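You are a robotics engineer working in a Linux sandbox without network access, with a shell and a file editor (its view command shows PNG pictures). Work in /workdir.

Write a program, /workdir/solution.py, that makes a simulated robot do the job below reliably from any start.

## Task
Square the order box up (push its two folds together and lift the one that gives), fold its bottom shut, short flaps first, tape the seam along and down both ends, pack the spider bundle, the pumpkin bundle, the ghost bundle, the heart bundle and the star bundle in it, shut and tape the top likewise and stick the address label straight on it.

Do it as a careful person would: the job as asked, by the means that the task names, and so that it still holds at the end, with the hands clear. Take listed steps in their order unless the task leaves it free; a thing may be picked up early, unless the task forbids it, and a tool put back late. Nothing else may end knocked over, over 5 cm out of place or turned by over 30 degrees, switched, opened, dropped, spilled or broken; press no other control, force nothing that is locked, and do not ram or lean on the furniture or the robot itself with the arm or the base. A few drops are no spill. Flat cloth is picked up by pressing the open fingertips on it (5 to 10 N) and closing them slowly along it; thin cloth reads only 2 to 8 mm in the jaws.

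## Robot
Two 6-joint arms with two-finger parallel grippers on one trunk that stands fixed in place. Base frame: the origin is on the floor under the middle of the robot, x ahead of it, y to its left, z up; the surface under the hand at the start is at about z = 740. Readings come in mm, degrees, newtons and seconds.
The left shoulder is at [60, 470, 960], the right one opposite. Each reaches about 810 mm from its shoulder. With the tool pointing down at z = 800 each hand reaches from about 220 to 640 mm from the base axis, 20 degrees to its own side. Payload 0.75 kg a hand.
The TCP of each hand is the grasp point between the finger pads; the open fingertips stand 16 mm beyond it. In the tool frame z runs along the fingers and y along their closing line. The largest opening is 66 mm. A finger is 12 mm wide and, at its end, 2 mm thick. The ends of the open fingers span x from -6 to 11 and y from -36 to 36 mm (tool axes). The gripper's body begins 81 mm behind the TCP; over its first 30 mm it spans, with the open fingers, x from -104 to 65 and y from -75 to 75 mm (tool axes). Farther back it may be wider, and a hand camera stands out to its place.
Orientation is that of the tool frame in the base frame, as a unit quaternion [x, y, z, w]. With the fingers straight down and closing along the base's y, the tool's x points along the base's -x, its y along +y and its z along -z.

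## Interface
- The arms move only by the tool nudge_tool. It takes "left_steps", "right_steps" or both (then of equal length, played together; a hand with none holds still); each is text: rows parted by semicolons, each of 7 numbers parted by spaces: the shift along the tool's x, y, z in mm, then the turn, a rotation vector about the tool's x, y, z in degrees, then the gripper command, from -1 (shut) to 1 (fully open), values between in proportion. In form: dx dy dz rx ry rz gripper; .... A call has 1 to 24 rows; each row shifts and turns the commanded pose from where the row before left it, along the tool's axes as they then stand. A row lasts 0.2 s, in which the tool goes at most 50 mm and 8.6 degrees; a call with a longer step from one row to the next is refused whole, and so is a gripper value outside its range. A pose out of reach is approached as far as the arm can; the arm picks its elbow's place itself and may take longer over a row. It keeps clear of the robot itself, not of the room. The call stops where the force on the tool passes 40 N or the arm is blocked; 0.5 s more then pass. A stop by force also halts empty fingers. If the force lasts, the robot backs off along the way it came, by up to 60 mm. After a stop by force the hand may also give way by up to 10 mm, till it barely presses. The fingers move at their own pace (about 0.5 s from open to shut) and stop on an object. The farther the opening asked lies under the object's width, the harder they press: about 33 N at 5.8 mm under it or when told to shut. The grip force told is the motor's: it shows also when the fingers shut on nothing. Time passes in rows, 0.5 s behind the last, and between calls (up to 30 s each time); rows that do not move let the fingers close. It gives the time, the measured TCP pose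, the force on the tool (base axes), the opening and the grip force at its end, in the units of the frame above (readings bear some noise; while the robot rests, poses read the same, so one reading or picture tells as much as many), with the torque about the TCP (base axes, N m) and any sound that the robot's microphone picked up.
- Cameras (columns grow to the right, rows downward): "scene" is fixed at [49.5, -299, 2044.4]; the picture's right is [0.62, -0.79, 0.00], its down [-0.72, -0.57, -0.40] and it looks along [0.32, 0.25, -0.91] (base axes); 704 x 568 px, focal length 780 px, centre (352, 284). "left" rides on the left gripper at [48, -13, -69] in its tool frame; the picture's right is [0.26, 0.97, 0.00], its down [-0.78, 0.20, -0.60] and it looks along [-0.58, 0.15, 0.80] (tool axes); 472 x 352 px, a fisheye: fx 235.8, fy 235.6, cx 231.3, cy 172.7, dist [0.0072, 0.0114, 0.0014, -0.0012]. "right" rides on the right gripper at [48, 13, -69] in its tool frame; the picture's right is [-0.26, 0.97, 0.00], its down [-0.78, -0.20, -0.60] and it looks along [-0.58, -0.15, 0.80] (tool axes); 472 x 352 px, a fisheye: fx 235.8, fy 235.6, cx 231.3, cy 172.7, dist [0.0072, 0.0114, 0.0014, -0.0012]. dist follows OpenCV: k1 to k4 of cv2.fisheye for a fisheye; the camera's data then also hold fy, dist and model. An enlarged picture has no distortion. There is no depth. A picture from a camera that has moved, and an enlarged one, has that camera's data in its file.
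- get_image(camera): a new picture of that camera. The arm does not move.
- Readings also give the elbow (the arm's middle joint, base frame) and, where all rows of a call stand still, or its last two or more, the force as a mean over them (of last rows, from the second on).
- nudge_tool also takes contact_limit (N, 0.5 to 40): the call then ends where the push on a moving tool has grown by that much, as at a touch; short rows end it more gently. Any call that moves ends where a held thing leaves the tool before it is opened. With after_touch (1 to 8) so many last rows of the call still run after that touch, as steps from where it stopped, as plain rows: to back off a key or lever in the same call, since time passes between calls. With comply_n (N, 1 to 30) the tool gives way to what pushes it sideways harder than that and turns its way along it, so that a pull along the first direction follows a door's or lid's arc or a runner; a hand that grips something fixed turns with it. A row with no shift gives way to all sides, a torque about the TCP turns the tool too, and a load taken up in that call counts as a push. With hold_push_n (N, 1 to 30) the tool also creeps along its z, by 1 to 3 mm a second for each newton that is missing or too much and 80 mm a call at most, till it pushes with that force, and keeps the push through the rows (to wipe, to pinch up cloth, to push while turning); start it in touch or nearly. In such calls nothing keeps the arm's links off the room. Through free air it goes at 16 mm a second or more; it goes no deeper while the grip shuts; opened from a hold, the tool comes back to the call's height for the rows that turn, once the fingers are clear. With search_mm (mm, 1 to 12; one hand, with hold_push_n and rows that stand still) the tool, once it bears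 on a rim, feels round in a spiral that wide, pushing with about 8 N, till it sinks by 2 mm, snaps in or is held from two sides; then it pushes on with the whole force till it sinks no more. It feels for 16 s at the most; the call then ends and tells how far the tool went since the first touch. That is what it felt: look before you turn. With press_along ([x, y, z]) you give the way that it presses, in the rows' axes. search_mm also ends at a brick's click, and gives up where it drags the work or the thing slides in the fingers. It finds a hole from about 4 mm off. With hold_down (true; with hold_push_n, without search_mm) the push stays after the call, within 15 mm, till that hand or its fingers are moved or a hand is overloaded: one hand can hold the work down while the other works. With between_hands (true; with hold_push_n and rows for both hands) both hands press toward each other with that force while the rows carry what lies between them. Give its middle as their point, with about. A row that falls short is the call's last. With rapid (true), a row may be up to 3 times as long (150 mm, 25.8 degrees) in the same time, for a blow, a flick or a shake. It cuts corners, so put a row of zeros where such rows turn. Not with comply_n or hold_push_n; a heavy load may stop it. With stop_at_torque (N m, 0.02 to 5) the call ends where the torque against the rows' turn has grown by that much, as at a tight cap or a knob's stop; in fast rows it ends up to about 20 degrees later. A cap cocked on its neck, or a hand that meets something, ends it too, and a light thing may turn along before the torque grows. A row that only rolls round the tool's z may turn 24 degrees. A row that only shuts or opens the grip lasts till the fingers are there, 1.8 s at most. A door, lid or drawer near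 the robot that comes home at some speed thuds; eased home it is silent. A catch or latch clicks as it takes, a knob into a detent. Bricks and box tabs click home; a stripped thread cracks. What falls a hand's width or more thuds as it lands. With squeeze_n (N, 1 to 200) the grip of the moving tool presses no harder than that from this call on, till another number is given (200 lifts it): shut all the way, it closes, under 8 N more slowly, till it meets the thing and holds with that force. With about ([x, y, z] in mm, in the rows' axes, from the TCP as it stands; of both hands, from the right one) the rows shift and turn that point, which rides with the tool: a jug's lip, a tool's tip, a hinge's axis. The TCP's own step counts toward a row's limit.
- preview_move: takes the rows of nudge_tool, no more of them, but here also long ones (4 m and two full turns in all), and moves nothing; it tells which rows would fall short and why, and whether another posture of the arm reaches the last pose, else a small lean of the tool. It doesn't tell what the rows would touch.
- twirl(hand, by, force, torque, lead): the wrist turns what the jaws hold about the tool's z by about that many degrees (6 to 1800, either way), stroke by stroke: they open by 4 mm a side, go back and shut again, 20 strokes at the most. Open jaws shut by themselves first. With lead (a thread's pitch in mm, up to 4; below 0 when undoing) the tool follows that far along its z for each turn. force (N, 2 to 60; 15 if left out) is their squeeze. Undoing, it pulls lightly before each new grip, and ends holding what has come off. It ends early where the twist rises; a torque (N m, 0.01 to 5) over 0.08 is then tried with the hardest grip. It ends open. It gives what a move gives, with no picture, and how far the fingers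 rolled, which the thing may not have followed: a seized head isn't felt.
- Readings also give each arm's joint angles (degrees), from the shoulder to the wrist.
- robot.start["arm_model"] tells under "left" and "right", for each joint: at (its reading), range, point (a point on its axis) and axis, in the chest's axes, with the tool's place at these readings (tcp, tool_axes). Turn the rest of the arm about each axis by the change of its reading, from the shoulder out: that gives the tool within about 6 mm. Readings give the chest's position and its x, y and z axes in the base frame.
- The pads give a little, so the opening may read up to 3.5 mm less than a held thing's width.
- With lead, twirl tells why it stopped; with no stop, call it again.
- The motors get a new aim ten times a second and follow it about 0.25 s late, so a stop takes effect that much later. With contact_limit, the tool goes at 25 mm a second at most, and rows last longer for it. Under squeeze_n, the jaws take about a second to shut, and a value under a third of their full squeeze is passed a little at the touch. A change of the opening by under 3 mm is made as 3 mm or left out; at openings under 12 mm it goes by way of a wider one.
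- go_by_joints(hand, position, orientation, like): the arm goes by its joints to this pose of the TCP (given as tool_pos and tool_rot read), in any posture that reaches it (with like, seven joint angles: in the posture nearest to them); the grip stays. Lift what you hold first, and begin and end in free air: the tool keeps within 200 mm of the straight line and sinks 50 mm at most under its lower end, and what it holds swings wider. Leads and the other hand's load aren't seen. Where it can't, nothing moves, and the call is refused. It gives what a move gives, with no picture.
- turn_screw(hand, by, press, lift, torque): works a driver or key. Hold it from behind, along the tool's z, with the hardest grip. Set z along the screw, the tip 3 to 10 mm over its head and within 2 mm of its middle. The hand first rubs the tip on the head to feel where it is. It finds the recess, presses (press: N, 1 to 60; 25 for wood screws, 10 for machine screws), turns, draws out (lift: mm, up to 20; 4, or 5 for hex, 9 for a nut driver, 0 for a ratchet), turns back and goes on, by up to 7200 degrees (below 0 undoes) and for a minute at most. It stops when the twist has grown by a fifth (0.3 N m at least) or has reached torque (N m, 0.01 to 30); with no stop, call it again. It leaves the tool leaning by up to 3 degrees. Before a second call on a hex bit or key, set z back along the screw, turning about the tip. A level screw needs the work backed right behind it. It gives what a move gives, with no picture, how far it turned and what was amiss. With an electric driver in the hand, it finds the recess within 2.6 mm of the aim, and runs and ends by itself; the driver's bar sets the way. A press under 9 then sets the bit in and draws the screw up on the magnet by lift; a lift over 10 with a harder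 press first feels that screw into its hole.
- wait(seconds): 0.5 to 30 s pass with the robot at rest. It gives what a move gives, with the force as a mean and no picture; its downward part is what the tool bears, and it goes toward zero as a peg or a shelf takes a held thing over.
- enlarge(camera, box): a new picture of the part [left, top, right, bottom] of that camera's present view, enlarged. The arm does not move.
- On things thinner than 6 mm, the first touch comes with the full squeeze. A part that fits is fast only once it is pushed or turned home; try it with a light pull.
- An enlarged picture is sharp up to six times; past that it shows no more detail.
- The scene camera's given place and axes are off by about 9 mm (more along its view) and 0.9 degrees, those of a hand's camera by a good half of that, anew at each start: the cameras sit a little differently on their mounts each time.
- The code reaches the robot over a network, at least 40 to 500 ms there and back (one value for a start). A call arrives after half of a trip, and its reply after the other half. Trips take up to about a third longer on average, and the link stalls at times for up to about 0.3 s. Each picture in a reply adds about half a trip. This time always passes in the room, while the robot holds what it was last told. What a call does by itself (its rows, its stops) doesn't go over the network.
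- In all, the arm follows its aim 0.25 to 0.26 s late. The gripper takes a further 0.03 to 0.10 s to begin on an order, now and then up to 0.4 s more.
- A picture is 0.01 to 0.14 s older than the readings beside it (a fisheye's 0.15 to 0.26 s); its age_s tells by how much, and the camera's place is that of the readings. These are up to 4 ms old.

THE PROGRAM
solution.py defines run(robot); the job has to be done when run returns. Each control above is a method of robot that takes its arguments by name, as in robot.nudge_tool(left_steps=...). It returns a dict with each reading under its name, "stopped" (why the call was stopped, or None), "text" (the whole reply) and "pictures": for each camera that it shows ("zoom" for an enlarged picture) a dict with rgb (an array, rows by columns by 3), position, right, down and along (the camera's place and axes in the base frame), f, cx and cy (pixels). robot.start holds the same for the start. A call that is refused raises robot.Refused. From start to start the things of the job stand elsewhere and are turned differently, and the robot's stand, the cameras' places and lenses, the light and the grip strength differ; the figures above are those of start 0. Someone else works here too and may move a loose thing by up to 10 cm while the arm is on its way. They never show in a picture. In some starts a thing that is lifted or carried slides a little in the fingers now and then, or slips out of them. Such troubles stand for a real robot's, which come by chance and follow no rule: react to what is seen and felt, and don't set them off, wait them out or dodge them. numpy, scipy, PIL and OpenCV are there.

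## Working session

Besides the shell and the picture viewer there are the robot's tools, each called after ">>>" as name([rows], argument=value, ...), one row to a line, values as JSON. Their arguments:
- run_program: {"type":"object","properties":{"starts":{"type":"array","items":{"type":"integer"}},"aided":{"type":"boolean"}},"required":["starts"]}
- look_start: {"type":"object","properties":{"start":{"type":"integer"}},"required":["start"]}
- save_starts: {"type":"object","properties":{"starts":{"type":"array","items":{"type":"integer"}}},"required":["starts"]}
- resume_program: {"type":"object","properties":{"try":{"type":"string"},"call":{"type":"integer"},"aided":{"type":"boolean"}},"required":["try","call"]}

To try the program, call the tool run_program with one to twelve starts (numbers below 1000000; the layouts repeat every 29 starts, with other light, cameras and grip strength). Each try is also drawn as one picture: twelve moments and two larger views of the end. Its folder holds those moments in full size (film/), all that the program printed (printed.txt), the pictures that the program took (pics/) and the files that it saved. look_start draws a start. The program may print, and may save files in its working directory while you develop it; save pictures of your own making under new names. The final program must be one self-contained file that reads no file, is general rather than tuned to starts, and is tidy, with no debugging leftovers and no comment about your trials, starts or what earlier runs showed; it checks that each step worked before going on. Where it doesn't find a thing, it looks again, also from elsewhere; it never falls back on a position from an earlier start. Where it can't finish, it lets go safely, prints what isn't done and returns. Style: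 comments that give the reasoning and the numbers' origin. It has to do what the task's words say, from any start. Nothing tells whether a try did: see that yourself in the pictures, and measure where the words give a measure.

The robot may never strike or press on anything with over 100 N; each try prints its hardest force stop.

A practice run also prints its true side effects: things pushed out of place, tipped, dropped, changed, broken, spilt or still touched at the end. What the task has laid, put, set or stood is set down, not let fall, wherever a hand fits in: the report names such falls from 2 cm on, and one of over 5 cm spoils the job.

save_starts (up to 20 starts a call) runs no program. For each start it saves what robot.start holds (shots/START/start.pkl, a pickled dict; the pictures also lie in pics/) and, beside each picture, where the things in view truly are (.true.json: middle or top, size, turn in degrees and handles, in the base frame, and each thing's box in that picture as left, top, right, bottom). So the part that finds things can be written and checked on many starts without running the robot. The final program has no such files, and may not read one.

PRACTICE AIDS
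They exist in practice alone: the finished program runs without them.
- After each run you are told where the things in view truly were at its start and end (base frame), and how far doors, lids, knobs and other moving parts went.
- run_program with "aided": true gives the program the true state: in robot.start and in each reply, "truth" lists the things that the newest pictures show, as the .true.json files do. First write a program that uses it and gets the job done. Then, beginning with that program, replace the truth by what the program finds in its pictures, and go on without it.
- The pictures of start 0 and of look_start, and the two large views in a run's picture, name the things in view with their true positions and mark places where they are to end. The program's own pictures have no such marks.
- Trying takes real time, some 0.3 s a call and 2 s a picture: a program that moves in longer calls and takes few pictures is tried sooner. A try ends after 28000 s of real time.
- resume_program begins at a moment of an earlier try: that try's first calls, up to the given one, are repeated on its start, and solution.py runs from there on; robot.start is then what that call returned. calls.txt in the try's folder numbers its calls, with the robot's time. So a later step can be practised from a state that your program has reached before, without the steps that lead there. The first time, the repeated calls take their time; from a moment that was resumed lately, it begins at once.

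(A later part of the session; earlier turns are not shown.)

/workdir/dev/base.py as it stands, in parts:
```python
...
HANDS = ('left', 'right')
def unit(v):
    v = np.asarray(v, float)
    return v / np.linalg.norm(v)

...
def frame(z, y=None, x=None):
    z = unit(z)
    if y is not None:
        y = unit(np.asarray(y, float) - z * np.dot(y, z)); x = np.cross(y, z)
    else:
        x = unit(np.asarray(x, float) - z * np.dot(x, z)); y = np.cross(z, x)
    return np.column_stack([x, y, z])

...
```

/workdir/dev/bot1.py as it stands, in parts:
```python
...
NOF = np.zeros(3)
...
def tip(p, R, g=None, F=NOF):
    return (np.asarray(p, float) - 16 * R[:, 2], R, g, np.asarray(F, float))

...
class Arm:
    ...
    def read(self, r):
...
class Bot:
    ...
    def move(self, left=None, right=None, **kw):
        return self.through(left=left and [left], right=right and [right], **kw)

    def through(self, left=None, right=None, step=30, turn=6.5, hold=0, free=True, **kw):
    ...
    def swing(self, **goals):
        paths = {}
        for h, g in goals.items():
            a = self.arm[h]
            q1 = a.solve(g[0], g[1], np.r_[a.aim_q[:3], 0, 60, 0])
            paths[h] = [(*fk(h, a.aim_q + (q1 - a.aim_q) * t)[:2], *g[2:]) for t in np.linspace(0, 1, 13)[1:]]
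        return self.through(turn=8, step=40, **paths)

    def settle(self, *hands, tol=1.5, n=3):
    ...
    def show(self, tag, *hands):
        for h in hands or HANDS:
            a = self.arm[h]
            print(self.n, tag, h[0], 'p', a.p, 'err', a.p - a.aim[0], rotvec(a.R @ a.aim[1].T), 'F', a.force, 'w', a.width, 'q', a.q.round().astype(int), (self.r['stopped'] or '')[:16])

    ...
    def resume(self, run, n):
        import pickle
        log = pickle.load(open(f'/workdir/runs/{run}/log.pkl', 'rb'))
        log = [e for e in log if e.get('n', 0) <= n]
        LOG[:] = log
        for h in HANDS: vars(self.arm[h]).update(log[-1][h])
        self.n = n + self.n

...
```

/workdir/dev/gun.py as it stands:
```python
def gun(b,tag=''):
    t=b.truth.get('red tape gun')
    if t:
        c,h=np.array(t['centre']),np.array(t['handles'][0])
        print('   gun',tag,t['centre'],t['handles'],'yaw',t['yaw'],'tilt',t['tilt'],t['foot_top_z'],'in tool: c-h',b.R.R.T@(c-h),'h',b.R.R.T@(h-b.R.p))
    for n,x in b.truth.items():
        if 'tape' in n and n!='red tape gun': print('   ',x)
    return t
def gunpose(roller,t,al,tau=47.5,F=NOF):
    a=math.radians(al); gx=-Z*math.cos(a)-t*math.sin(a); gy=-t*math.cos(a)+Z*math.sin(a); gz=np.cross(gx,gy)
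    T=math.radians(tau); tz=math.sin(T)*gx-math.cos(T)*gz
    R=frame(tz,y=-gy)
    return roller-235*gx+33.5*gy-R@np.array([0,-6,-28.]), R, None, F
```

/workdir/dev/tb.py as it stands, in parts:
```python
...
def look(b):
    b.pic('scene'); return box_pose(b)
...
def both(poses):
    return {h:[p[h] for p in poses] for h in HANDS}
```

```bash
cd /workdir; head -5 runs/024_start2/printed.txt | cut -c1-250; ls runs/024_start2/pics runs/024_start2/film; python3 - <<'EOF'
import glob,cv2,numpy as np
fs=sorted(glob.glob('runs/024_start2/pics/*scene.png'))[:4]
ims=[cv2.resize(cv2.imread(f)[130:430,230:600],None,fx=1.8,fy=1.8,interpolation=cv2.INTER_CUBIC) for f in fs]
cv2.imwrite('v/a.png',np.vstack([np.hstack(ims[:2]),np.hstack(ims[2:4])]))
EOF
```

```text
    box c [ 388.6 -104.5  860.5] yaw -53.7 w [   0.1    0.  -100. ] res 7.0 bb=1 b=100 fb=0 lb=1 l=80 rb=0 r=80
72 pre l p [298.9   5.3 971.9] err [ 0.3 -0.5  0.5] [ 0.1 -0.3 -0.3] F [-1.6  3.8  0. ] w 66.0 q [ 66  14  94 -13  40  22] 
72 pre r p [ 478.4 -215.   972.6] err [-0.  -0.2  1.2] [ 0.3 -0.3 -0.1] F [-1.8 -1.  -1. ] w 66.0 q [  19   34   63   31   95 -111] 
73 at 30 l p [323.6 -27.7 966.9] err [-2.4  0.2 -0.7] [ 0.2 -0.2 -0.6] F [-3.5  5.9 -0.9] w 66.0 q [ 65  22  84 -11  43  19] 
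73 at 30 r p [ 451.2 -184.   968.1] err [ 0.2 -2.9  0.5] [-0.4  0.1 -0.7] F [8.2 1.9 0.9] w 66.0 q [  24   31   69   31   90 -107] 
runs/024_start2/film:
00_99s.png
01_99s.png
02_100s.png
03_111s.png
04_111s.png
05_114s.png
06_117s.png
07_121s.png
08_126s.png
09_135s.png
10_139s.png
11_139s.png

runs/024_start2/pics:
087_scene.json
087_scene.png
088_scene.json
088_scene.png
098_scene.json
098_scene.png
100_scene.json
100_scene.png
102_scene.json
102_scene.png
104_scene.json
104_scene.png
106_scene.json
106_scene.png
109_scene.json
109_scene.png
111_scene.json
111_scene.png
114_scene.json
114_scene.png
```

View /workdir/v/a.png

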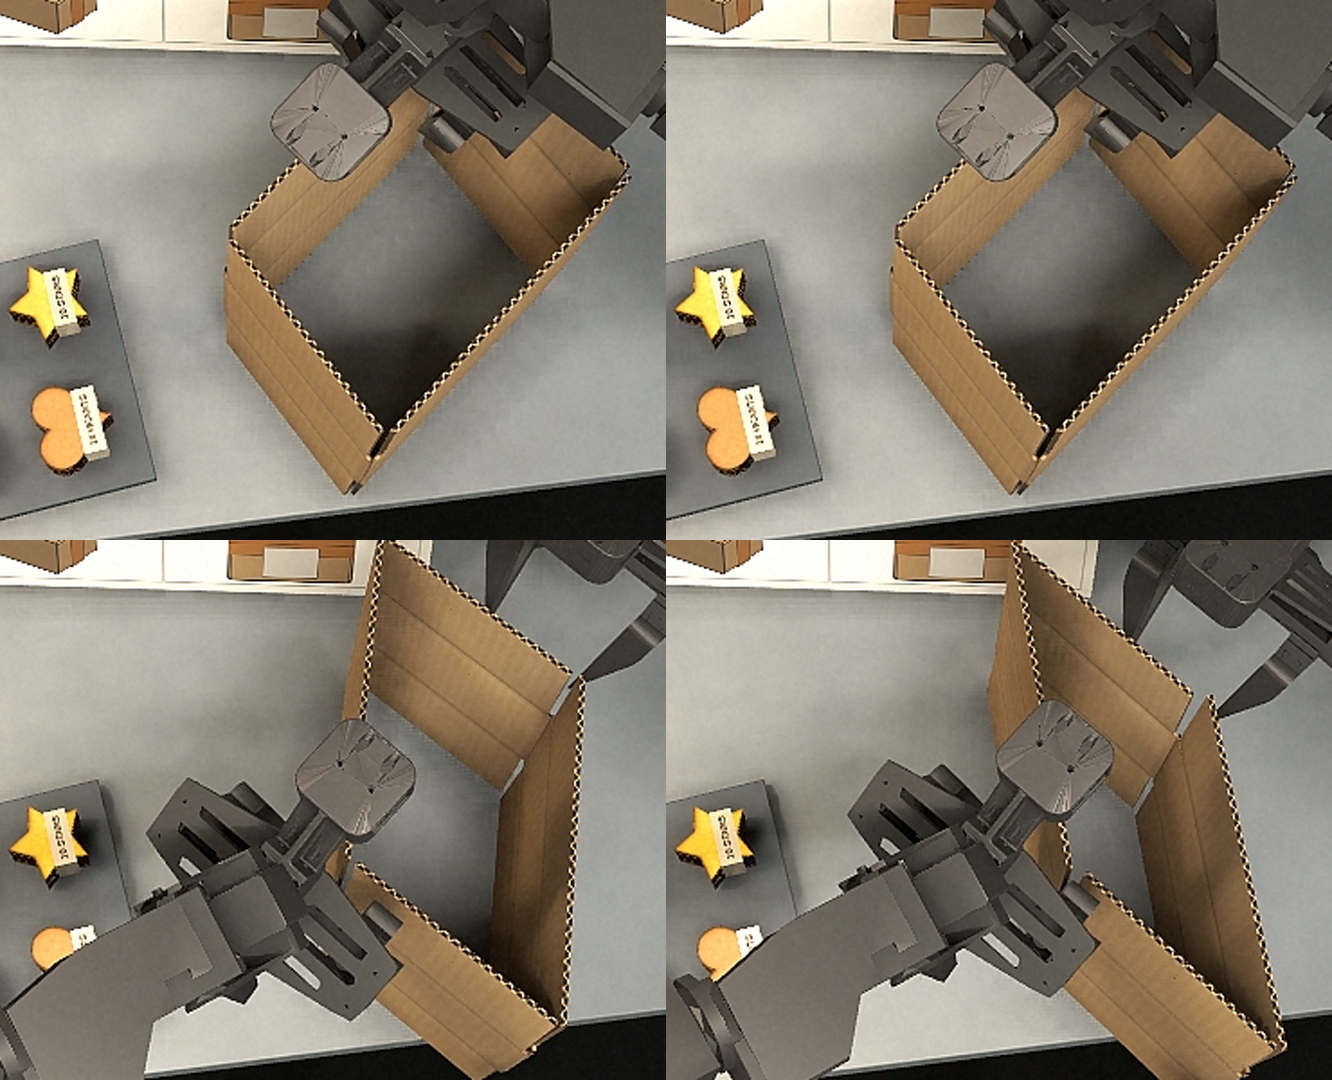

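```bash
cd /workdir
cat > dev/t4.py <<'EOF'
def main(robot):
    b=Bot(robot); b.resume('022_start2',65)
    c,R=look(b)
    P={h:np.array(b.truth['order box %s bottom flap'%h]['pivot'],float) for h in HANDS}
    A={h:unit(b.truth['order box %s bottom flap'%h]['axis']) for h in HANDS}
    N={h:np.cross(A[h],Z) for h in HANDS}
    def pose(h,p,n,a,g=None,r=50,off=0,lean=0):
        T=math.radians(a); d=n*math.sin(T)+Z*math.cos(T); e=np.cross(Z,n)*(1 if h=='left' else -1)
        z=-d*math.cos(math.radians(lean))+e*math.sin(math.radians(lean))
        return tip(p+r*d+off*e,frame(z,x=-e),g)
    b.move(right=(b.R.p+30*Z,b.R.aim[1]))
    b.swing(**{h:pose(h,P[h],N[h],0,0,r=120) for h in HANDS}); b.settle(*HANDS)
    b.move(**{h:pose(h,P[h],N[h],0,0) for h in HANDS},step=12); b.show('pre')
    b.move(**{h:pose(h,P[h],N[h],0,-1) for h in HANDS},hold=3,free=False); look(b)
    u=unit(P['right']-P['left']); N={'left':u,'right':-u}
    b.move(**{h:pose(h,P[h],N[h],0) for h in HANDS},free=False,turn=3); b.show('square'); look(b)
    for al,ar in ((-10,10),(-20,20),(-30,30),(-45,45)):
        b.move(left=pose('left',P['left'],u,al),right=pose('right',P['right'],-u,ar),free=False,turn=4); b.show('fold %d'%ar); print(b.L.torque*10,b.R.torque*10); look(b)
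    b.move(left=pose('left',P['left'],u,-45,1),right=pose('right',P['right'],-u,45,1),free=False,hold=3); look(b)
    b.move(left=pose('left',P['left'],u,-20,r=110),right=pose('right',P['right'],-u,20,r=110),free=False,hold=3); look(b)
EOF
cat dev/base.py dev/bot1.py dev/gun.py dev/tb.py dev/t4.py > solution.py
```

```text
(no output)
```

>>> resume_program(try="022_start2", call=65, aided=true)

```text
start 2: the program crashed; ended at 101 s after 2 calls; force stops 0; side effects: none; picture: runs/025_start2/film.png
truly, at the start (base frame, mm): order box middle [449.0, -92.0, 742.0], turned -102.0 degrees; spider bundle middle [346.0, 327.0, 769.0], turned 8.0 degrees; order box inside top [410.0, -84.0, 818.0], turned -102.0 degrees; pumpkin bundle middle [311.0, 230.0, 769.0], turned 8.0 degrees; ghost bundle middle [404.0, 242.0, 769.0], turned 8.0 degrees; heart bundle middle [323.0, 136.0, 769.0], turned 8.0 degrees; star bundle middle [417.0, 148.0, 769.0], turned 8.0 degrees; address label middle [649.0, -312.0, 815.0], turned -86.0 degrees; order picking board middle [358.0, 233.0, 747.0], turned 8.0 degrees; order box front bottom flap middle [367.0, -75.0, 742.0], turned to 0.0 degrees (shut 90.0, open 0.0); order box left bottom flap middle [377.0, -42.0, 748.0], turned to 0.0 degrees (shut 90.0, open 0.0); order box back bottom flap middle [336.0, -222.0, 751.0], turned to 0.0 degrees (shut 90.0, open 0.0); order box left wall middle [456.0, -58.0, 748.0], turned to 2.0 degrees (shut 90.0, open 0.0); dust cap middle [535.0, 360.0, 760.0], turned -90.0 degrees; order box back wall middle [418.0, -239.0, 751.0], turned to 178.0 degrees (shut 90.0, open 0.0); spacer ring middle [535.0, 430.0, 764.0], turned -90.0 degrees
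truly, at the end (base frame, mm): order box middle [322.0, -143.0, 861.0], turned -51.0 degrees; spider bundle middle [346.0, 327.0, 769.0], turned 8.0 degrees; order box inside top [381.0, -94.0, 901.0], turned -51.0 degrees; pumpkin bundle middle [311.0, 230.0, 769.0], turned 8.0 degrees; ghost bundle middle [404.0, 242.0, 769.0], turned 8.0 degrees; heart bundle middle [323.0, 136.0, 769.0], turned 8.0 degrees; star bundle middle [417.0, 148.0, 769.0], turned 8.0 degrees; address label middle [649.0, -312.0, 815.0], turned -86.0 degrees; order box back bottom flap middle [455.0, -67.0, 945.0], turned to 0.8 degrees (shut 90.0, open 0.0); order box right bottom flap middle [459.0, -191.0, 941.0], turned to 0.0 degrees (shut 90.0, open 0.0); order box front bottom flap middle [322.0, -143.0, 945.0], turned to 0.1 degrees (shut 90.0, open 0.0); order box back wall middle [455.0, -66.0, 861.0], turned to 100.0 degrees (shut 90.0, open 0.0); order box left bottom flap middle [318.0, -18.0, 941.0], turned to 0.6 degrees (shut 90.0, open 0.0); order box right wall middle [460.0, -191.0, 861.0], turned to 80.0 degrees (shut 90.0, open 0.0); order picking board middle [358.0, 233.0, 747.0], turned 8.0 degrees; order box left wall middle [318.0, -18.0, 861.0], turned to 80.0 degrees (shut 90.0, open 0.0)
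truly, parts that move: order box front bottom flap turns from 90 (shut) to 0 (open) degrees: 0 at the start, 0 to 0.1 on the way, 0.1 at the end; order box left bottom flap turns from 90 (shut) to 0 (open) degrees: 0 at the start, 0 to 0.6 on the way, 0.6 at the end; order box back bottom flap turns from 90 (shut) to 0 (open) degrees: 0 at the start, 0 to 0.8 on the way, 0.8 at the end; order box left wall turns from 90 (shut) to 0 (open) degrees: 2 at the start, 2 to 80 on the way, 80 at the end; order box back wall turns from 90 (shut) to 0 (open) degrees: 178 at the start, 100 to 178 on the way, 100 at the end; order box right bottom flap turns from 90 (shut) to 0 (open) degrees: 0 at the start, 0 to 0 on the way, 0 at the end; order box right wall turns from 90 (shut) to 0 (open) degrees: 80 at the start, 80 to 80 on the way, 80 at the end
    box c [ 388.6 -104.5  860.5] yaw -53.7 w [   0.1    0.  -100. ] res 7.0 bb=1 b=100 fb=0 lb=1 l=80 rb=0 r=80
Traceback (most recent call last):
  File "solution.py", line 294, in run
    main(robot)
    ~~~~^^^^^^^
  File "solution.py", line 353, in main
    b.swing(**{h:pose(h,P[h],N[h],0,0,r=120) for h in HANDS}); b.settle(*HANDS)
    ~~~~~~~^^^^^^^^^^^^^^^^^^^^^^^^^^^^^^^^^^^^^^^^^^^^^^^^^^
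  File "solution.py", line 232, in swing
    q1 = a.solve(g[0], g[1], np.r_[a.aim_q[:3], 0, 60, 0])
  File "solution.py", line 131, in solve
    raise Unreachable(f'{self.name} hand cannot reach {np.round(p)}')
<run_path>.Unreachable: left hand cannot reach [ 318.  -18. 1039.]
```

```bash
cd /workdir; python3 - <<'EOF'
s=open('dev/t4.py').read()
s=s.replace("""    b.swing(**{h:pose(h,P[h],N[h],0,0,r=120) for h in HANDS}); b.settle(*HANDS)
""","""    b.swing(left=pose('left',P['left']+30*N['left'],N['left'],-15,0,r=110),right=pose('right',P['right'],N['right'],0,0,r=120))
    b.move(**{h:pose(h,P[h],N[h],0,0,r=85) for h in HANDS}); b.settle(*HANDS)
""")
open('dev/t4.py','w').write(s)
EOF
cat dev/base.py dev/bot1.py dev/gun.py dev/tb.py dev/t4.py > solution.py
```

```text
(no output)
```

>>> resume_program(try="022_start2", call=65, aided=true)

```text
start 2: the program ran to its end; ended at 126 s after 21 calls; force stops 0; side effects: none; picture: runs/026_start2/film.png
truly, at the start (base frame, mm): order box middle [449.0, -92.0, 742.0], turned -102.0 degrees; spider bundle middle [346.0, 327.0, 769.0], turned 8.0 degrees; order box inside top [410.0, -84.0, 818.0], turned -102.0 degrees; pumpkin bundle middle [311.0, 230.0, 769.0], turned 8.0 degrees; ghost bundle middle [404.0, 242.0, 769.0], turned 8.0 degrees; heart bundle middle [323.0, 136.0, 769.0], turned 8.0 degrees; star bundle middle [417.0, 148.0, 769.0], turned 8.0 degrees; address label middle [649.0, -312.0, 815.0], turned -86.0 degrees; order picking board middle [358.0, 233.0, 747.0], turned 8.0 degrees; order box front bottom flap middle [367.0, -75.0, 742.0], turned to 0.0 degrees (shut 90.0, open 0.0); order box left bottom flap middle [377.0, -42.0, 748.0], turned to 0.0 degrees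 (shut 90.0, open 0.0); order box back bottom flap middle [336.0, -222.0, 751.0], turned to 0.0 degrees (shut 90.0, open 0.0); order box left wall middle [456.0, -58.0, 748.0], turned to 2.0 degrees (shut 90.0, open 0.0); dust cap middle [535.0, 360.0, 760.0], turned -90.0 degrees; order box back wall middle [418.0, -239.0, 751.0], turned to 178.0 degrees (shut 90.0, open 0.0); spacer ring middle [535.0, 430.0, 764.0], turned -90.0 degrees
truly, at the end (base frame, mm): order box middle [313.0, -136.0, 861.0], turned -49.0 degrees; spider bundle middle [346.0, 327.0, 769.0], turned 8.0 degrees; order box inside top [371.0, -85.0, 901.0], turned -49.0 degrees; pumpkin bundle middle [311.0, 230.0, 769.0], turned 8.0 degrees; ghost bundle middle [404.0, 242.0, 769.0], turned 8.0 degrees; heart bundle middle [323.0, 136.0, 769.0], turned 8.0 degrees; star bundle middle [417.0, 148.0, 769.0], turned 8.0 degrees; address label middle [649.0, -312.0, 815.0], turned -86.0 degrees; order box right bottom flap middle [440.0, -164.0, 940.0], turned to 15.6 degrees (shut 90.0, open 0.0); order box left bottom flap middle [291.0, 7.0, 939.0], turned to -19.7 degrees (shut 90.0, open 0.0); order box front bottom flap middle [313.0, -136.0, 945.0], turned to 0.1 degrees (shut 90.0, open 0.0); order box back bottom flap middle [432.0, -39.0, 945.0], turned to 0.7 degrees (shut 90.0, open 0.0); order box right wall middle [446.0, -171.0, 861.0], turned to 88.0 degrees (shut 90.0, open 0.0); order box left wall middle [299.0, -3.0, 861.0], turned to 88.0 degrees (shut 90.0, open 0.0); order box back wall middle [432.0, -39.0, 861.0], turned to 92.0 degrees (shut 90.0, open 0.0); order box right top flap middle [446.0, -171.0, 782.0], turned to -0.0 degrees (shut 90.0, open 0.0)
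truly, parts that move: order box front bottom flap turns from 90 (shut) to 0 (open) degrees: 0 at the start, 0 to 0.1 on the way, 0.1 at the end; order box left bottom flap turns from 90 (shut) to 0 (open) degrees: 0 at the start, -44.9 to 0.6 on the way, -19.7 at the end; order box back bottom flap turns from 90 (shut) to 0 (open) degrees: 0 at the start, 0 to 0.8 on the way, 0.7 at the end; order box left wall turns from 90 (shut) to 0 (open) degrees: 2 at the start, 2 to 91 on the way, 88 at the end; order box back wall turns from 90 (shut) to 0 (open) degrees: 178 at the start, 89 to 178 on the way, 92 at the end; order box right bottom flap turns from 90 (shut) to 0 (open) degrees: 0 at the start, 0 to 37.9 on the way, 15.6 at the end; order box right wall turns from 90 (shut) to 0 (open) degrees: 80 at the start, 80 to 91 on the way, 88 at the end; order box left top flap turns from 90 (shut) to 0 (open) degrees: 0 at the start, 0 to 0 on the way, 0 at the end
6] [0.9 0.7 0. ] F [  5.7 -11.2   1.9] w 33.0 q [62 46 37  0 98 92] 
70 pre r p [ 458.4 -191.9  969. ] err [-0.6 -0.9  0. ] [ 0.1 -0.1  0. ] F [1.2 0.8 0.9] w 33.2 q [35 26 70  0 83  5] 
    box c [ 388.9 -104.4  864.3] yaw -52.7 w [ -2.7   2.5 -99.9] res 7.1 bb=1 b=99 fb=0 lb=-1 lt=0 l=81 rb=0 r=81
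73 square l p [316.9 -17.3 966.6] err [-1.1  0.7 -2.4] [ 0.1 -0.1 -0.2] F [ 3.6 -9.1  1.9] w 2.4 q [ 62  45  39   0  97 101] 
73 square r p [ 458.6 -192.9  968.1] err [-0.4 -1.9 -0.9] [-0.1 -0.   0.3] F [-3.7 -3.4  0.7] w 2.4 q [35 26 70  0 84 -5] 
    box c [ 388.5 -103.8  864.5] yaw -50.0 w [ -2.2   3.1 -99.9] res 3.7 bb=1 b=89 fb=0 lb=-2 lt=0 l=91 rb=0 r=91
75 fold 10 l p [310.1  -7.8 964. ] err [-0.7  1.3 -4. ] [0.7 0.  0. ] F [ 5.2 -7.4 -1.3] w 2.4 q [ 63  32  63  -3  77 103] 
75 fold 10 r p [ 451.6 -180.8  969.5] err [-0.2  1.3  1.5] [ 0.1 -0.2  0.3] F [2.8 2.8 1.6] w 2.4 q [ 41  27  70 -10  83   2] 
[ 2.2  1.4 -0.3] [1.  1.3 0. ]
    box c [ 387.5 -101.   863.9] yaw -49.9 w [  -1.6    1.9 -100. ] res 3.7 bb=1 b=89 fb=0 lb=-10 lt=0 l=91 rb=8 r=91
77 fold 20 l p [302.4   1.5 960.8] err [-1.3  2.  -4.2] [0.7 0.2 0.1] F [ 5.4 -8.3 -2.6] w 2.8 q [ 64  23  80  -6  59 106] 
77 fold 20 r p [ 441.8 -171.5  968.8] err [-2.9  2.   3.8] [0.7 0.1 0.3] F [0.  1.1 3. ] w 2.8 q [ 46  27  71 -19  84   9] 
[2.7 2.1 0.1] [ 2.3  2.5 -0.4]
    box c [383.5 -99.3 863.5] yaw -50.3 w [  -1.9    1.2 -100. ] res 3.9 bb=1 b=89 fb=0 lb=-18 lt=0 l=91 rb=15 r=91
79 fold 30 l p [297.5  10.2 956.7] err [ 0.3  2.6 -3.5] [0.6 0.4 0.2] F [ 4.7 -7.9 -3.4] w 2.8 q [ 65  16  94 -11  42 111] 
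79 fold 30 r p [ 435.3 -162.3  966.5] err [-2.9  3.1  6.3] [ 1.1 -0.3  0.3] F [-0.9  1.7  5.3] w 3.2 q [ 51  29  72 -29  86  15] 
[ 2.6  1.9 -0.4] [3.7 1.4 0.6]
    box c [382.7 -97.9 863.9] yaw -50.3 w [  -2.     1.6 -100. ] res 3.7 bb=1 b=90 fb=0 lb=-28 lt=0 l=90 rb=23 r=90
81 fold 45 l p [288.5  21.5 949. ] err [-0.   3.3 -0.7] [0.1 0.1 0.1] F [ 5.4 -9.  -4.5] w 2.6 q [ 68  10 111 -38  19 139] 
81 fold 45 r p [ 424.6 -146.8  958.1] err [-4.9  8.   8.4] [ 1.6 -0.6  0.4] F [-7.1 -1.   4.9] w 3.2 q [ 57  34  70 -42  91  24] 
[ 3.6 -1.   2. ] [ 2.8  3.  -1.3]
    box c [380.4 -96.  864. ] yaw -49.8 w [ -2.5   2.3 -99.9] res 3.8 bb=1 b=91 fb=0 lb=-45 lt=0 l=89 rb=38 r=89
    box c [372.5 -87.2 861.4] yaw -49.3 w [   0.     0.1 -100. ] res 3.6 bb=1 b=92 fb=0 lb=-20 lt=0 l=88 rb=16 rt=-0 r=88
    box c [372.7 -87.2 860.9] yaw -49.4 w [   0.6   -0.3 -100. ] res 3.6 bb=1 b=92 fb=0 lb=-20 l=88 rb=16 rt=-0 r=88
```

```bash
cd /workdir; tail -4 runs/026_start2/calls.txt | cut -c1-150
python3 - <<'EOF'
s=open('dev/t3.py').read()
s=s.replace("b.resume('022_start2',65)","b.resume('026_start2',85)")
s=s.replace("""    b.move(right=(b.R.p+30*Z,b.R.aim[1]))
    b.swing(**{h:(g[0]+70*Z,)+g[1:3] for h,g in pose(0,25).items()})
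    b.move(**pose(0,15)); b.settle(*HANDS); b.show('pre')
    a0=0
""","""    b.move(right=(b.R.p+15*Z,b.R.aim[1]),left=(b.L.p+15*Z,b.L.aim[1]))
    b.swing(**{h:(g[0]+70*Z,)+g[1:3] for h,g in pose(-20,25).items()})
    b.move(**pose(-20,15)); b.settle(*HANDS); b.show('pre')
    b.move(left=pose(15)['left'],right=pose(15,3)['right'],step=8,free=False); look(b)
    a0=20
""")
open('dev/t3.py','w').write(s)
EOF
cat dev/base.py dev/bot1.py dev/gun.py dev/tb.py dev/t3.py > solution.py
```

```text
83 123.3 s nudge_tool
84 123.6 s get_image
85 125.9 s nudge_tool
86 126.2 s get_image
```

>>> resume_program(try="026_start2", call=85, aided=true)

```text
start 2: the program ran to its end; ended at 168 s after 25 calls; force stops 0; side effects: none; picture: runs/027_start2/film.png
truly, at the start (base frame, mm): order box middle [449.0, -92.0, 742.0], turned -102.0 degrees; spider bundle middle [346.0, 327.0, 769.0], turned 8.0 degrees; order box inside top [410.0, -84.0, 818.0], turned -102.0 degrees; pumpkin bundle middle [311.0, 230.0, 769.0], turned 8.0 degrees; ghost bundle middle [404.0, 242.0, 769.0], turned 8.0 degrees; heart bundle middle [323.0, 136.0, 769.0], turned 8.0 degrees; star bundle middle [417.0, 148.0, 769.0], turned 8.0 degrees; address label middle [649.0, -312.0, 815.0], turned -86.0 degrees; order picking board middle [358.0, 233.0, 747.0], turned 8.0 degrees; order box front bottom flap middle [367.0, -75.0, 742.0], turned to 0.0 degrees (shut 90.0, open 0.0); order box left bottom flap middle [377.0, -42.0, 748.0], turned to 0.0 degrees (shut 90.0, open 0.0); order box back bottom flap middle [336.0, -222.0, 751.0], turned to 0.0 degrees (shut 90.0, open 0.0); order box left wall middle [456.0, -58.0, 748.0], turned to 2.0 degrees (shut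 90.0, open 0.0); dust cap middle [535.0, 360.0, 760.0], turned -90.0 degrees; order box back wall middle [418.0, -239.0, 751.0], turned to 178.0 degrees (shut 90.0, open 0.0); spacer ring middle [535.0, 430.0, 764.0], turned -90.0 degrees
truly, at the end (base frame, mm): order box middle [314.0, -154.0, 861.0], turned -44.0 degrees; spider bundle middle [346.0, 327.0, 769.0], turned 8.0 degrees; order box inside top [367.0, -98.0, 901.0], turned -44.0 degrees; pumpkin bundle middle [311.0, 230.0, 769.0], turned 8.0 degrees; ghost bundle middle [404.0, 242.0, 769.0], turned 8.0 degrees; heart bundle middle [323.0, 136.0, 769.0], turned 8.0 degrees; star bundle middle [417.0, 148.0, 769.0], turned 8.0 degrees; address label middle [649.0, -312.0, 815.0], turned -86.0 degrees; order box left bottom flap middle [305.0, -41.0, 935.0], turned to 32.3 degrees (shut 90.0, open 0.0); order box right bottom flap middle [437.0, -163.0, 933.0], turned to 37.7 degrees (shut 90.0, open 0.0); order box left wall middle [291.0, -26.0, 861.0], turned to 84.9 degrees (shut 90.0, open 0.0); order box right wall middle [453.0, -180.0, 861.0], turned to 84.9 degrees (shut 90.0, open 0.0); order box back bottom flap middle [431.0, -51.0, 945.0], turned to -3.9 degrees (shut 90.0, open 0.0); order box front bottom flap middle [314.0, -155.0, 945.0], turned to -1.4 degrees (shut 90.0, open 0.0); order box back wall middle [430.0, -52.0, 861.0], turned to 95.1 degrees (shut 90.0, open 0.0); order box left top flap middle [291.0, -26.0, 782.0], turned to 0.0 degrees (shut 90.0, open 0.0)
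truly, parts that move: order box front bottom flap turns from 90 (shut) to 0 (open) degrees: 0 at the start, -11.7 to 0.1 on the way, -1.4 at the end; order box left bottom flap turns from 90 (shut) to 0 (open) degrees: 0 at the start, -44.9 to 60.5 on the way, 32.3 at the end; order box back bottom flap turns from 90 (shut) to 0 (open) degrees: 0 at the start, -16.2 to 0.8 on the way, -3.9 at the end; order box left wall turns from 90 (shut) to 0 (open) degrees: 2 at the start, 2 to 91 on the way, 84.9 at the end; order box back wall turns from 90 (shut) to 0 (open) degrees: 178 at the start, 89 to 178 on the way, 95.1 at the end; order box right bottom flap turns from 90 (shut) to 0 (open) degrees: 0 at the start, 0 to 69 on the way, 37.7 at the end; order box right wall turns from 90 (shut) to 0 (open) degrees: 80 at the start, 80 to 91 on the way, 84.9 at the end; order box left top flap turns from 90 (shut) to 0 (open) degrees: 0 at the start, 0 to 0 on the way, 0 at the end
] err [-3.3 -0.9 -0.3] [ 0.5 -0.1 -0.6] F [-4.3  7.1 -0.7] w 65.8 q [ 67  18  89 -14  42  25] 
93 at 30 r p [ 442.6 -165.   970.3] err [ 5.  -3.6  2.7] [-0.1 -0.4 -0.4] F [8.1 1.7 2. ] w 66.0 q [  26   32   67   32   90 -107] 
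    box c [ 376.  -107.4  860.9] yaw -41.9 w [  -1.1   -0.3 -100. ] res 6.7 bb=-3 b=100 fb=0 lb=7 lt=0 l=80 rb=29 r=80
95 at 60 l p [318.6 -32.1 956.1] err [-3.7 -2.4  6.1] [ 0.1 -0.2 -0.6] F [-5.2  8.4  5.3] w 65.6 q [ 66  23  84 -14  42  24] 
95 at 60 r p [ 429.1 -150.   955.9] err [ 6.4 -5.7  5.9] [ 0.3 -0.9 -0.6] F [ 8.6 -0.7  5.1] w 66.0 q [  28   31   72   32   85 -107] 
    box c [ 375.  -106.8  860.9] yaw -41.8 w [  -1.1   -0.3 -100. ] res 7.0 bb=-8 b=100 fb=-4 lb=37 lt=0 l=80 rb=50 r=80
97 at 90 l p [328.6 -40.  942.9] err [-0.9 -2.2 19.5] [-1.3 -1.1 -0.3] F [-5.7  9.1 15.7] w 65.2 q [ 65  25  84 -15  38  25] 
97 at 90 r p [ 425.  -142.6  942.9] err [ 9.5 -6.4 19.5] [ 0.8 -1.2 -1.4] F [ 4.5 -8.1 19.1] w 66.0 q [  29   31   74   33   82 -108] 
    box c [ 376.3 -105.3  860.9] yaw -41.7 w [  -1.    -0.2 -100. ] res 6.6 bb=-16 b=100 fb=-12 lb=58 lt=0 l=80 rb=65 r=80
99 back l p [301.   -6.  966.3] err [-0.3 -0.4 -4.2] [0.7 0.  0.1] F [ 2.6 -6.1  0. ] w 65.8 q [ 67  17  91 -15  42  27] 
99 back r p [ 442.8 -166.6  976.3] err [-0.9  1.8  5.8] [ 0.4 -0.6  0.2] F [-5.5 -3.3 -0.5] w 66.0 q [  26   31   67   32   91 -108] 
    box c [ 372.5 -104.7  860.9] yaw -43.4 w [  -0.8    0.1 -100. ] res 4.1 bb=-4 b=96 fb=-2 lb=29 lt=0 l=84 rb=33 r=84
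101 at 110 l p [317.5 -23.4 934.1] err [ 4.1 -3.9 21.4] [-1.6 -2.  -0.5] F [-0.1  0.5 21.3] w 66.0 q [ 66  22  91 -18  34  29] 
101 at 110 r p [ 429.3 -147.   936.2] err [-2.3  7.5 23.5] [ 1.4 -0.2 -1. ] F [-2.4 -0.6 19.1] w 66.0 q [  28   32   74   34   83 -109] 
    box c [ 372.6 -103.   860.9] yaw -43.7 w [  -0.9   -0.  -100. ] res 4.5 bb=-10 b=96 fb=-6 lb=57 lt=0 l=84 rb=67 r=84
    box c [ 370.6 -103.5  860.9] yaw -44.6 w [  -0.9    0.  -100. ] res 4.5 bb=-4 b=96 fb=-2 lb=30 lt=0 l=84 rb=35 r=84
106 at 140 l p [318.7 -23.8 934.1] err [ 9.2 -8.8 36.2] [-3.7 -2.9 -0.6] F [ 5.4 -2.5 27. ] w 66.0 q [ 66  22  93 -20  30  30] 
106 at 140 r p [ 430.5 -145.9  933.8] err [-5.  13.1 35.9] [ 2.3 -0.5 -1. ] F [-5.9 -0.6 27.2] w 66.0 q [  28   32   74   34   82 -110] 
    box c [ 372.6 -101.3  860.9] yaw -44.6 w [  -0.9   -0.  -100. ] res 4.9 bb=-13 b=97 fb=-8 lb=60 lt=0 l=83 rb=69 r=83
    box c [ 371.7 -103.3  860.9] yaw -45.1 w [  -0.8    0.1 -100. ] res 4.0 bb=-4 b=95 fb=-1 lb=32 lt=0 l=85 rb=38 r=85
```

```bash
cd /workdir; tail -3 runs/027_start2/calls.txt | cut -c1-150
cat > dev/t5.py <<'EOF'
def main(robot):
    b=Bot(robot); b.resume('027_start2',109)
    c,R=look(b)
    P={h:np.array(b.truth['order box %s bottom flap'%h]['pivot'],float) for h in HANDS}
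    u=unit(P['right']-P['left']); e=np.cross(Z,u)
    f={'left':(P['left'],u),'right':(P['right'],-u)}
    def pose(a,lift=0,r=50,tilt=17,roll=18,k=1):
        out={}
        for h,(p,n) in f.items():
            A=math.radians(a); d=n*math.sin(A)+Z*math.cos(A); m=-n*math.cos(A)+Z*math.sin(A)
            z=unit(n*math.tan(math.radians(tilt))+e*math.tan(math.radians(roll))-Z)
            F=-m*k*min(16*(0.28*a+12),16*max(a-35,0))/r if lift==0 else NOF
            out[h]=tip(p+r*d+(5+lift)*m+28*e,frame(z,x=-e),-1,F=F)
        return out
    b.move(right=(b.R.p+40*Z,b.R.aim[1]),left=(b.L.p+40*Z,b.L.aim[1]))
    b.swing(**{h:(g[0]+50*Z,)+g[1:3] for h,g in pose(35,25).items()})
    b.move(**pose(35,15)); b.settle(*HANDS); b.show('pre')
    a0=40
    for a1 in (90,120,140):
        b.through(**both([pose(a,r=50-10*np.clip((a-60)/50,0,1)) for a in range(a0,a1+1,10)]),step=6,free=False); b.show('at %d'%a1); look(b); a0=a1
    b.through(**both([pose(a,r=40,lift=1) for a in range(130,50,-10)]),step=8,free=False); b.show('back'); look(b)
    b.move(**{h:(b.arm[h].aim[0]+60*Z,b.arm[h].aim[1]) for h in HANDS}); look(b)
EOF
cat dev/base.py dev/bot1.py dev/gun.py dev/tb.py dev/t5.py > solution.py
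```

```text
108 165.1 s nudge_tool
109 167.3 s nudge_tool
110 167.6 s get_image
```

>>> resume_program(try="027_start2", call=109, aided=true)

```text
start 2: the program ran to its end; ended at 190 s after 15 calls; force stops 1, the hardest at 40 N; side effects: none; picture: runs/028_start2/film.png
truly, at the start (base frame, mm): order box middle [449.0, -92.0, 742.0], turned -102.0 degrees; spider bundle middle [346.0, 327.0, 769.0], turned 8.0 degrees; order box inside top [410.0, -84.0, 818.0], turned -102.0 degrees; pumpkin bundle middle [311.0, 230.0, 769.0], turned 8.0 degrees; ghost bundle middle [404.0, 242.0, 769.0], turned 8.0 degrees; heart bundle middle [323.0, 136.0, 769.0], turned 8.0 degrees; star bundle middle [417.0, 148.0, 769.0], turned 8.0 degrees; address label middle [649.0, -312.0, 815.0], turned -86.0 degrees; order picking board middle [358.0, 233.0, 747.0], turned 8.0 degrees; order box front bottom flap middle [367.0, -75.0, 742.0], turned to 0.0 degrees (shut 90.0, open 0.0); order box left bottom flap middle [377.0, -42.0, 748.0], turned to 0.0 degrees (shut 90.0, open 0.0); order box back bottom flap middle [336.0, -222.0, 751.0], turned to 0.0 degrees (shut 90.0, open 0.0); order box left wall middle [456.0, -58.0, 748.0], turned to 2.0 degrees (shut 90.0, open 0.0); dust cap middle [535.0, 360.0, 760.0], turned -90.0 degrees; order box back wall middle [418.0, -239.0, 751.0], turned to 178.0 degrees (shut 90.0, open 0.0); spacer ring middle [535.0, 430.0, 764.0], turned -90.0 degrees
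truly, at the end (base frame, mm): order box middle [323.0, -164.0, 861.0], turned -43.0 degrees; spider bundle middle [346.0, 327.0, 769.0], turned 8.0 degrees; order box inside top [375.0, -108.0, 901.0], turned -43.0 degrees; pumpkin bundle middle [311.0, 230.0, 769.0], turned 8.0 degrees; ghost bundle middle [404.0, 242.0, 769.0], turned 8.0 degrees; heart bundle middle [323.0, 136.0, 769.0], turned 8.0 degrees; star bundle middle [417.0, 148.0, 769.0], turned 8.0 degrees; address label middle [649.0, -312.0, 815.0], turned -86.0 degrees; order box right bottom flap middle [433.0, -161.0, 912.0], turned to 77.3 degrees (shut 90.0, open 0.0); order box left bottom flap middle [322.0, -61.0, 910.0], turned to 80.0 degrees (shut 90.0, open 0.0); order box back bottom flap middle [434.0, -55.0, 945.0], turned to -3.9 degrees (shut 90.0, open 0.0); order box front bottom flap middle [322.0, -165.0, 945.0], turned to -1.4 degrees (shut 90.0, open 0.0); order box right wall middle [459.0, -187.0, 861.0], turned to 87.4 degrees (shut 90.0, open 0.0); order box left wall middle [296.0, -34.0, 861.0], turned to 87.4 degrees (shut 90.0, open 0.0); order box back wall middle [433.0, -57.0, 861.0], turned to 92.6 degrees (shut 90.0, open 0.0); order box right top flap middle [459.0, -187.0, 782.0], turned to -0.0 degrees (shut 90.0, open 0.0)
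truly, parts that move: order box front bottom flap turns from 90 (shut) to 0 (open) degrees: 0 at the start, -11.7 to 0.1 on the way, -1.4 at the end; order box left bottom flap turns from 90 (shut) to 0 (open) degrees: 0 at the start, -19.7 to 141.5 on the way, 80 at the end; order box back bottom flap turns from 90 (shut) to 0 (open) degrees: 0 at the start, -16.2 to 0.7 on the way, -3.9 at the end; order box left wall turns from 90 (shut) to 0 (open) degrees: 2 at the start, 2 to 88.7 on the way, 87.4 at the end; order box back wall turns from 90 (shut) to 0 (open) degrees: 178 at the start, 91.3 to 178 on the way, 92.6 at the end; order box right bottom flap turns from 90 (shut) to 0 (open) degrees: 15.6 at the start, 15.6 to 135.4 on the way, 77.3 at the end; order box right wall turns from 90 (shut) to 0 (open) degrees: 88 at the start, 80.3 to 88.7 on the way, 87.4 at the end; order box right top flap turns from 90 (shut) to 0 (open) degrees: -0 at the start, -0 to -0 on the way, -0 at the end
    box c [ 371.7 -103.3  860.9] yaw -45.1 w [  -0.8    0.1 -100. ] res 4.0 bb=-4 b=95 fb=-1 lb=32 lt=0 l=85 rb=38 r=85
114 pre l p [313.2 -14.4 969.1] err [ 0.5  0.2 -0.9] [ 0.1 -0.2  0.2] F [ 0.9 -2.2  2. ] w 0.0 q [ 71  34  60 -24  80 123] 
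114 pre r p [ 463.2 -158.7  969.8] err [-0.2  0.1 -0.2] [ 0.2 -0.3  0. ] F [ 0.4 -0.2  2.2] w 0.0 q [ 30  22  80  23  67 -21] 
115 at 90 l p [332.7 -31.2 903.1] err [ -2.9   5.3 -19.5] [2.1 1.2 0.3] F [ 2.3 -4.5  4.7] w 0.0 q [ 69  44  55 -23  77 122] 
115 at 90 r p [ 429.4 -139.6  904.1] err [-11.1  -2.7 -18.5] [-2.   2.7  0.6] F [0.7 2.4 3.9] w 0.0 q [ 34  25  88  23  58 -20] 
    box c [ 368.7 -105.5  860.9] yaw -47.0 w [  -0.5    0.4 -100. ] res 3.6 bb=-4 b=91 fb=-2 lb=116 lt=0 l=89 rb=108 r=89
117 at 120 l p [325.5 -22.2 886.7] err [ -5.2   9.6 -15.2] [2.6 1.5 1.6] F [ 13.9 -21.    9.7] w 0.0 q [ 70  43  60 -23  74 125] 
117 at 120 r p [ 438.3 -147.6  885.4] err [ -7.2  -6.  -16.5] [-1.8  2.1 -0.3] F [-8.8  6.3 11.7] w 0.0 q [ 33  26  90  24  55 -23] 
    box c [ 369.1 -104.3  861.3] yaw -46.7 w [   0.1    0.2 -100. ] res 3.8 bb=-4 b=92 lb=142 lt=0 l=88 rb=135 rt=-0 r=88
   STOP stopped in row 5 (left hand): the force on the tool passed its limit at 40 N (the readings are from after the stop); the commanded pose is now the measured one
   STOP stopped in row 5 (left hand): the force on the tool passed its limit at 40 N (the readings are from after the stop); the commanded pose is now the measured one
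119 at 140 l p [328.7 -16.3 891. ] err [0. 0. 0.] [0. 0. 0.] F [-0.6  4.3  0.1] w 0.0 q [ 69  41  63 -24  72 127] stopped in row 5
119 at 140 r p [ 440.7 -139.6  886.4] err [0. 0. 0.] [0. 0. 0.] F [0.2 3.1 3.6] w 0.0 q [ 33  27  90  26  54 -23] stopped in row 5
    box c [371.1 -97.2 861.3] yaw -47.0 w [   0.1    0.3 -100. ] res 3.9 bb=-4 b=94 lb=134 lt=0 l=86 rb=134 rt=-0 r=86
121 back l p [324.3 -33.  946.9] err [-2.4 -5.   4.1] [-0.1  0.  -0.5] F [ 3.3 -8.4 -0.6] w 0.0 q [ 70  40  54 -23  79 122] 
121 back r p [ 452.8 -146.1  947.3] err [ 3.4 -0.7  4.5] [-0.3 -0.1 -0.1] F [ 0.1  0.6 -2.4] w 0.0 q [ 32  23  83  22  63 -20] 
    box c [ 377.5 -110.6  860.9] yaw -43.9 w [  -0.7    0.3 -100. ] res 3.7 bb=-4 b=93 fb=-1 lb=80 lt=0 l=87 rb=77 r=87
    box c [ 377.9 -110.4  860.9] yaw -43.9 w [   0.6   -0.3 -100. ] res 3.6 bb=-4 b=93 fb=-1 lb=80 l=87 rb=77 rt=-0 r=87
```

```bash
cd /workdir; tail -3 runs/028_start2/calls.txt | cut -c1-150
cat > dev/t6.py <<'EOF'
def main(robot):
    b=Bot(robot); b.resume('028_start2',123)
    c,R=look(b)
    P={h:np.array(b.truth['order box %s bottom flap'%n]['pivot'],float) for h,n in (('left','back'),('right','front'))}
    u=unit(b.truth['order box back bottom flap']['axis']); e=np.cross(Z,u); m0=(P['left']+P['right'])/2
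    f={'left':(m0+76.75*e-12*u,-e,u),'right':(m0-76.75*e+12*u,e,-u)}
    def pose(a,lift=0,r=55,tilt=40,F=0):
        out={}
        for h,(p,n,t) in f.items():
            A=math.radians(a); d=n*math.sin(A)+Z*math.cos(A); m=-n*math.cos(A)+Z*math.sin(A)
            z=unit(t*math.tan(math.radians(tilt))-Z)
            out[h]=tip(p+r*d+(4+lift)*m,frame(z,x=Z),-1,F=-F*m)
        return out
    b.swing(**{h:(g[0]+60*Z,)+g[1:3] for h,g in pose(0,25).items()})
    b.move(**pose(0,20)); b.settle(*HANDS); b.show('pre')
    a0=0
    for a1 in (20,50,90):
        b.through(**both([pose(a) for a in range(a0,a1+1,10)]),step=6,free=False); b.show('at %d'%a1); look(b); a0=a1
    b.move(**pose(90,F=8),free=False); b.show('press'); look(b)
    b.through(**both([pose(a,lift=1) for a in range(90,10,-10)]),step=8,free=False); look(b)
    b.move(**{h:(b.arm[h].aim[0]+40*Z,b.arm[h].aim[1]) for h in HANDS}); look(b)
EOF
cat dev/base.py dev/bot1.py dev/gun.py dev/tb.py dev/t6.py > solution.py
```

```text
122 187.6 s get_image
123 189.0 s nudge_tool
124 189.3 s get_image
```

>>> resume_program(try="028_start2", call=123, aided=true)

```text
start 2: the program ran to its end; ended at 217 s after 19 calls; force stops 4, the hardest at 45 N; side effects: order carton front bottom is still touched; order carton back bottom is still touched; picture: runs/029_start2/film.png
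truly, at the start (base frame, mm): order box middle [449.0, -92.0, 742.0], turned -102.0 degrees; spider bundle middle [346.0, 327.0, 769.0], turned 8.0 degrees; order box inside top [410.0, -84.0, 818.0], turned -102.0 degrees; pumpkin bundle middle [311.0, 230.0, 769.0], turned 8.0 degrees; ghost bundle middle [404.0, 242.0, 769.0], turned 8.0 degrees; heart bundle middle [323.0, 136.0, 769.0], turned 8.0 degrees; star bundle middle [417.0, 148.0, 769.0], turned 8.0 degrees; address label middle [649.0, -312.0, 815.0], turned -86.0 degrees; order picking board middle [358.0, 233.0, 747.0], turned 8.0 degrees; order box front bottom flap middle [367.0, -75.0, 742.0], turned to 0.0 degrees (shut 90.0, open 0.0); order box left bottom flap middle [377.0, -42.0, 748.0], turned to 0.0 degrees (shut 90.0, open 0.0); order box back bottom flap middle [336.0, -222.0, 751.0], turned to 0.0 degrees (shut 90.0, open 0.0); order box left wall middle [456.0, -58.0, 748.0], turned to 2.0 degrees (shut 90.0, open 0.0); dust cap middle [535.0, 360.0, 760.0], turned -90.0 degrees; order box back wall middle [418.0, -239.0, 751.0], turned to 178.0 degrees (shut 90.0, open 0.0); spacer ring middle [535.0, 430.0, 764.0], turned -90.0 degrees
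truly, at the end (base frame, mm): order box middle [362.0, -166.0, 895.0], turned -33.0 degrees; spider bundle middle [346.0, 327.0, 769.0], turned 8.0 degrees; order box inside top [405.0, -100.0, 930.0], turned -33.0 degrees; pumpkin bundle middle [311.0, 230.0, 769.0], turned 8.0 degrees; ghost bundle middle [404.0, 242.0, 769.0], turned 8.0 degrees; heart bundle middle [323.0, 136.0, 769.0], turned 8.0 degrees; star bundle middle [417.0, 148.0, 769.0], turned 8.0 degrees; address label middle [649.0, -312.0, 815.0], turned -86.0 degrees; order box front bottom flap middle [372.0, -152.0, 975.0], turned to 19.2 degrees (shut 90.0, open 0.0); order box back bottom flap middle [444.0, -42.0, 969.0], turned to 14.8 degrees (shut 90.0, open 0.0); order box right bottom flap middle [468.0, -139.0, 937.0], turned to 81.0 degrees (shut 90.0, open 0.0); order box left bottom flap middle [343.0, -60.0, 937.0], turned to 82.9 degrees (shut 90.0, open 0.0); order box back wall middle [446.0, -38.0, 886.0], turned to 90.6 degrees (shut 90.0, open 0.0); order box right wall middle [498.0, -162.0, 890.0], turned to 89.4 degrees (shut 90.0, open 0.0); order box left wall middle [310.0, -42.0, 891.0], turned to 89.4 degrees (shut 90.0, open 0.0); order box front top flap middle [359.0, -171.0, 811.0], turned to -1.4 degrees (shut 90.0, open 0.0)
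truly, parts that move: order box front bottom flap turns from 90 (shut) to 0 (open) degrees: 0 at the start, -1.5 to 22.4 on the way, 19.2 at the end; order box left bottom flap turns from 90 (shut) to 0 (open) degrees: 0 at the start, 0 to 141.5 on the way, 82.9 at the end; order box back bottom flap turns from 90 (shut) to 0 (open) degrees: 0 at the start, -3.9 to 17.8 on the way, 14.8 at the end; order box left wall turns from 90 (shut) to 0 (open) degrees: 2 at the start, 2 to 89.6 on the way, 89.4 at the end; order box back wall turns from 90 (shut) to 0 (open) degrees: 178 at the start, 90.3 to 178 on the way, 90.6 at the end; order box right bottom flap turns from 90 (shut) to 0 (open) degrees: 37.7 at the start, 37.7 to 135.4 on the way, 81 at the end; order box right wall turns from 90 (shut) to 0 (open) degrees: 84.9 at the start, 84.9 to 89.6 on the way, 89.4 at the end; order box left top flap turns from 90 (shut) to 0 (open) degrees: 0 at the start, 0 to 0 on the way, 0 at the end
1.5  860.5] yaw -39.9 w [   0.1    0.  -100. ] res 2.6 bb=12 bt=2 b=90 fb=15 lb=81 l=90 rb=78 r=90
133 at 50 l p [431.5 -34.  976.6] err [44.5 34.1 18.9] [ 1.3 -2.8  3.3] F [ 1.1 35.5 12.5] w 0.0 q [  58   31   70  -22   42 -151] 
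133 at 50 r p [ 375.6 -169.2  972.8] err [  6.6 -16.3  15.1] [-1.  -0.8 -1.3] F [-16.  -29.3  17.5] w 0.0 q [28 23 84 37 88 66] 
    box c [ 396.6 -105.2  859.1] yaw -35.5 w [  -0.9   -0.9 -100. ] res 2.9 bb=14 bt=15 b=90 fb=17 lb=81 l=90 rb=79 r=90
   STOP stopped in row 5 (left hand): the force on the tool passed its limit at 40 N (the readings are from after the stop); the commanded pose is now the measured one
   STOP stopped in row 5 (left hand): the force on the tool passed its limit at 40 N (the readings are from after the stop); the commanded pose is now the measured one
135 at 90 l p [437.1 -32.4 976.2] err [0. 0. 0.] [0. 0. 0.] F [-1.4  5.7  3.5] w 0.0 q [  58   32   70  -23   41 -150] stopped in row 5
135 at 90 r p [ 380.7 -164.4  972.4] err [0. 0. 0.] [0. 0. 0.] F [ 0.1 -1.6  7. ] w 0.0 q [28 23 83 37 88 66] stopped in row 5
    box c [ 400.  -102.6  858.6] yaw -34.8 w [  -1.3   -1.7 -100. ] res 2.7 bb=14 bt=18 b=90 fb=18 lb=82 l=90 rb=80 r=90
   STOP stopped in row 4 (right hand): the force on the tool passed its limit at 45 N (the readings are from after the stop); the commanded pose is now the measured one
   STOP stopped in row 4 (right hand): the force on the tool passed its limit at 45 N (the readings are from after the stop); the commanded pose is now the measured one
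137 press l p [438.4 -31.5 976.1] err [0. 0. 0.] [0. 0. 0.] F [-2.8  6.6  2.9] w 0.0 q [  58   31   71  -25   39 -147] stopped in row 4
137 press r p [ 382.7 -162.4  970.9] err [0. 0. 0.] [0. 0. 0.] F [-3.1 -3.   6.2] w 0.0 q [28 23 83 38 86 64] stopped in row 4
    box c [ 401.2 -102.1  858.6] yaw -34.8 w [  -1.6   -2.2 -100. ] res 2.6 bb=15 b=90 fb=19 ft=-2 lb=82 l=90 rb=80 r=90
   STOP stopped in row 9 (right hand): the force on the tool passed its limit at 40 N (the readings are from after the stop); the commanded pose is now the measured one
   STOP stopped in row 9 (right hand): the force on the tool passed its limit at 40 N (the readings are from after the stop); the commanded pose is now the measured one
    box c [ 402.7 -102.   858.7] yaw -34.4 w [  -1.6   -2.3 -100. ] res 2.7 bb=18 bt=19 b=90 fb=22 lb=83 l=90 rb=82 r=90
    box c [ 403.9 -102.   889.2] yaw -32.6 w [ -3.7  -5.  -99.8] res 2.6 bb=15 b=91 fb=19 ft=-1 lb=83 l=89 rb=81 r=89
```

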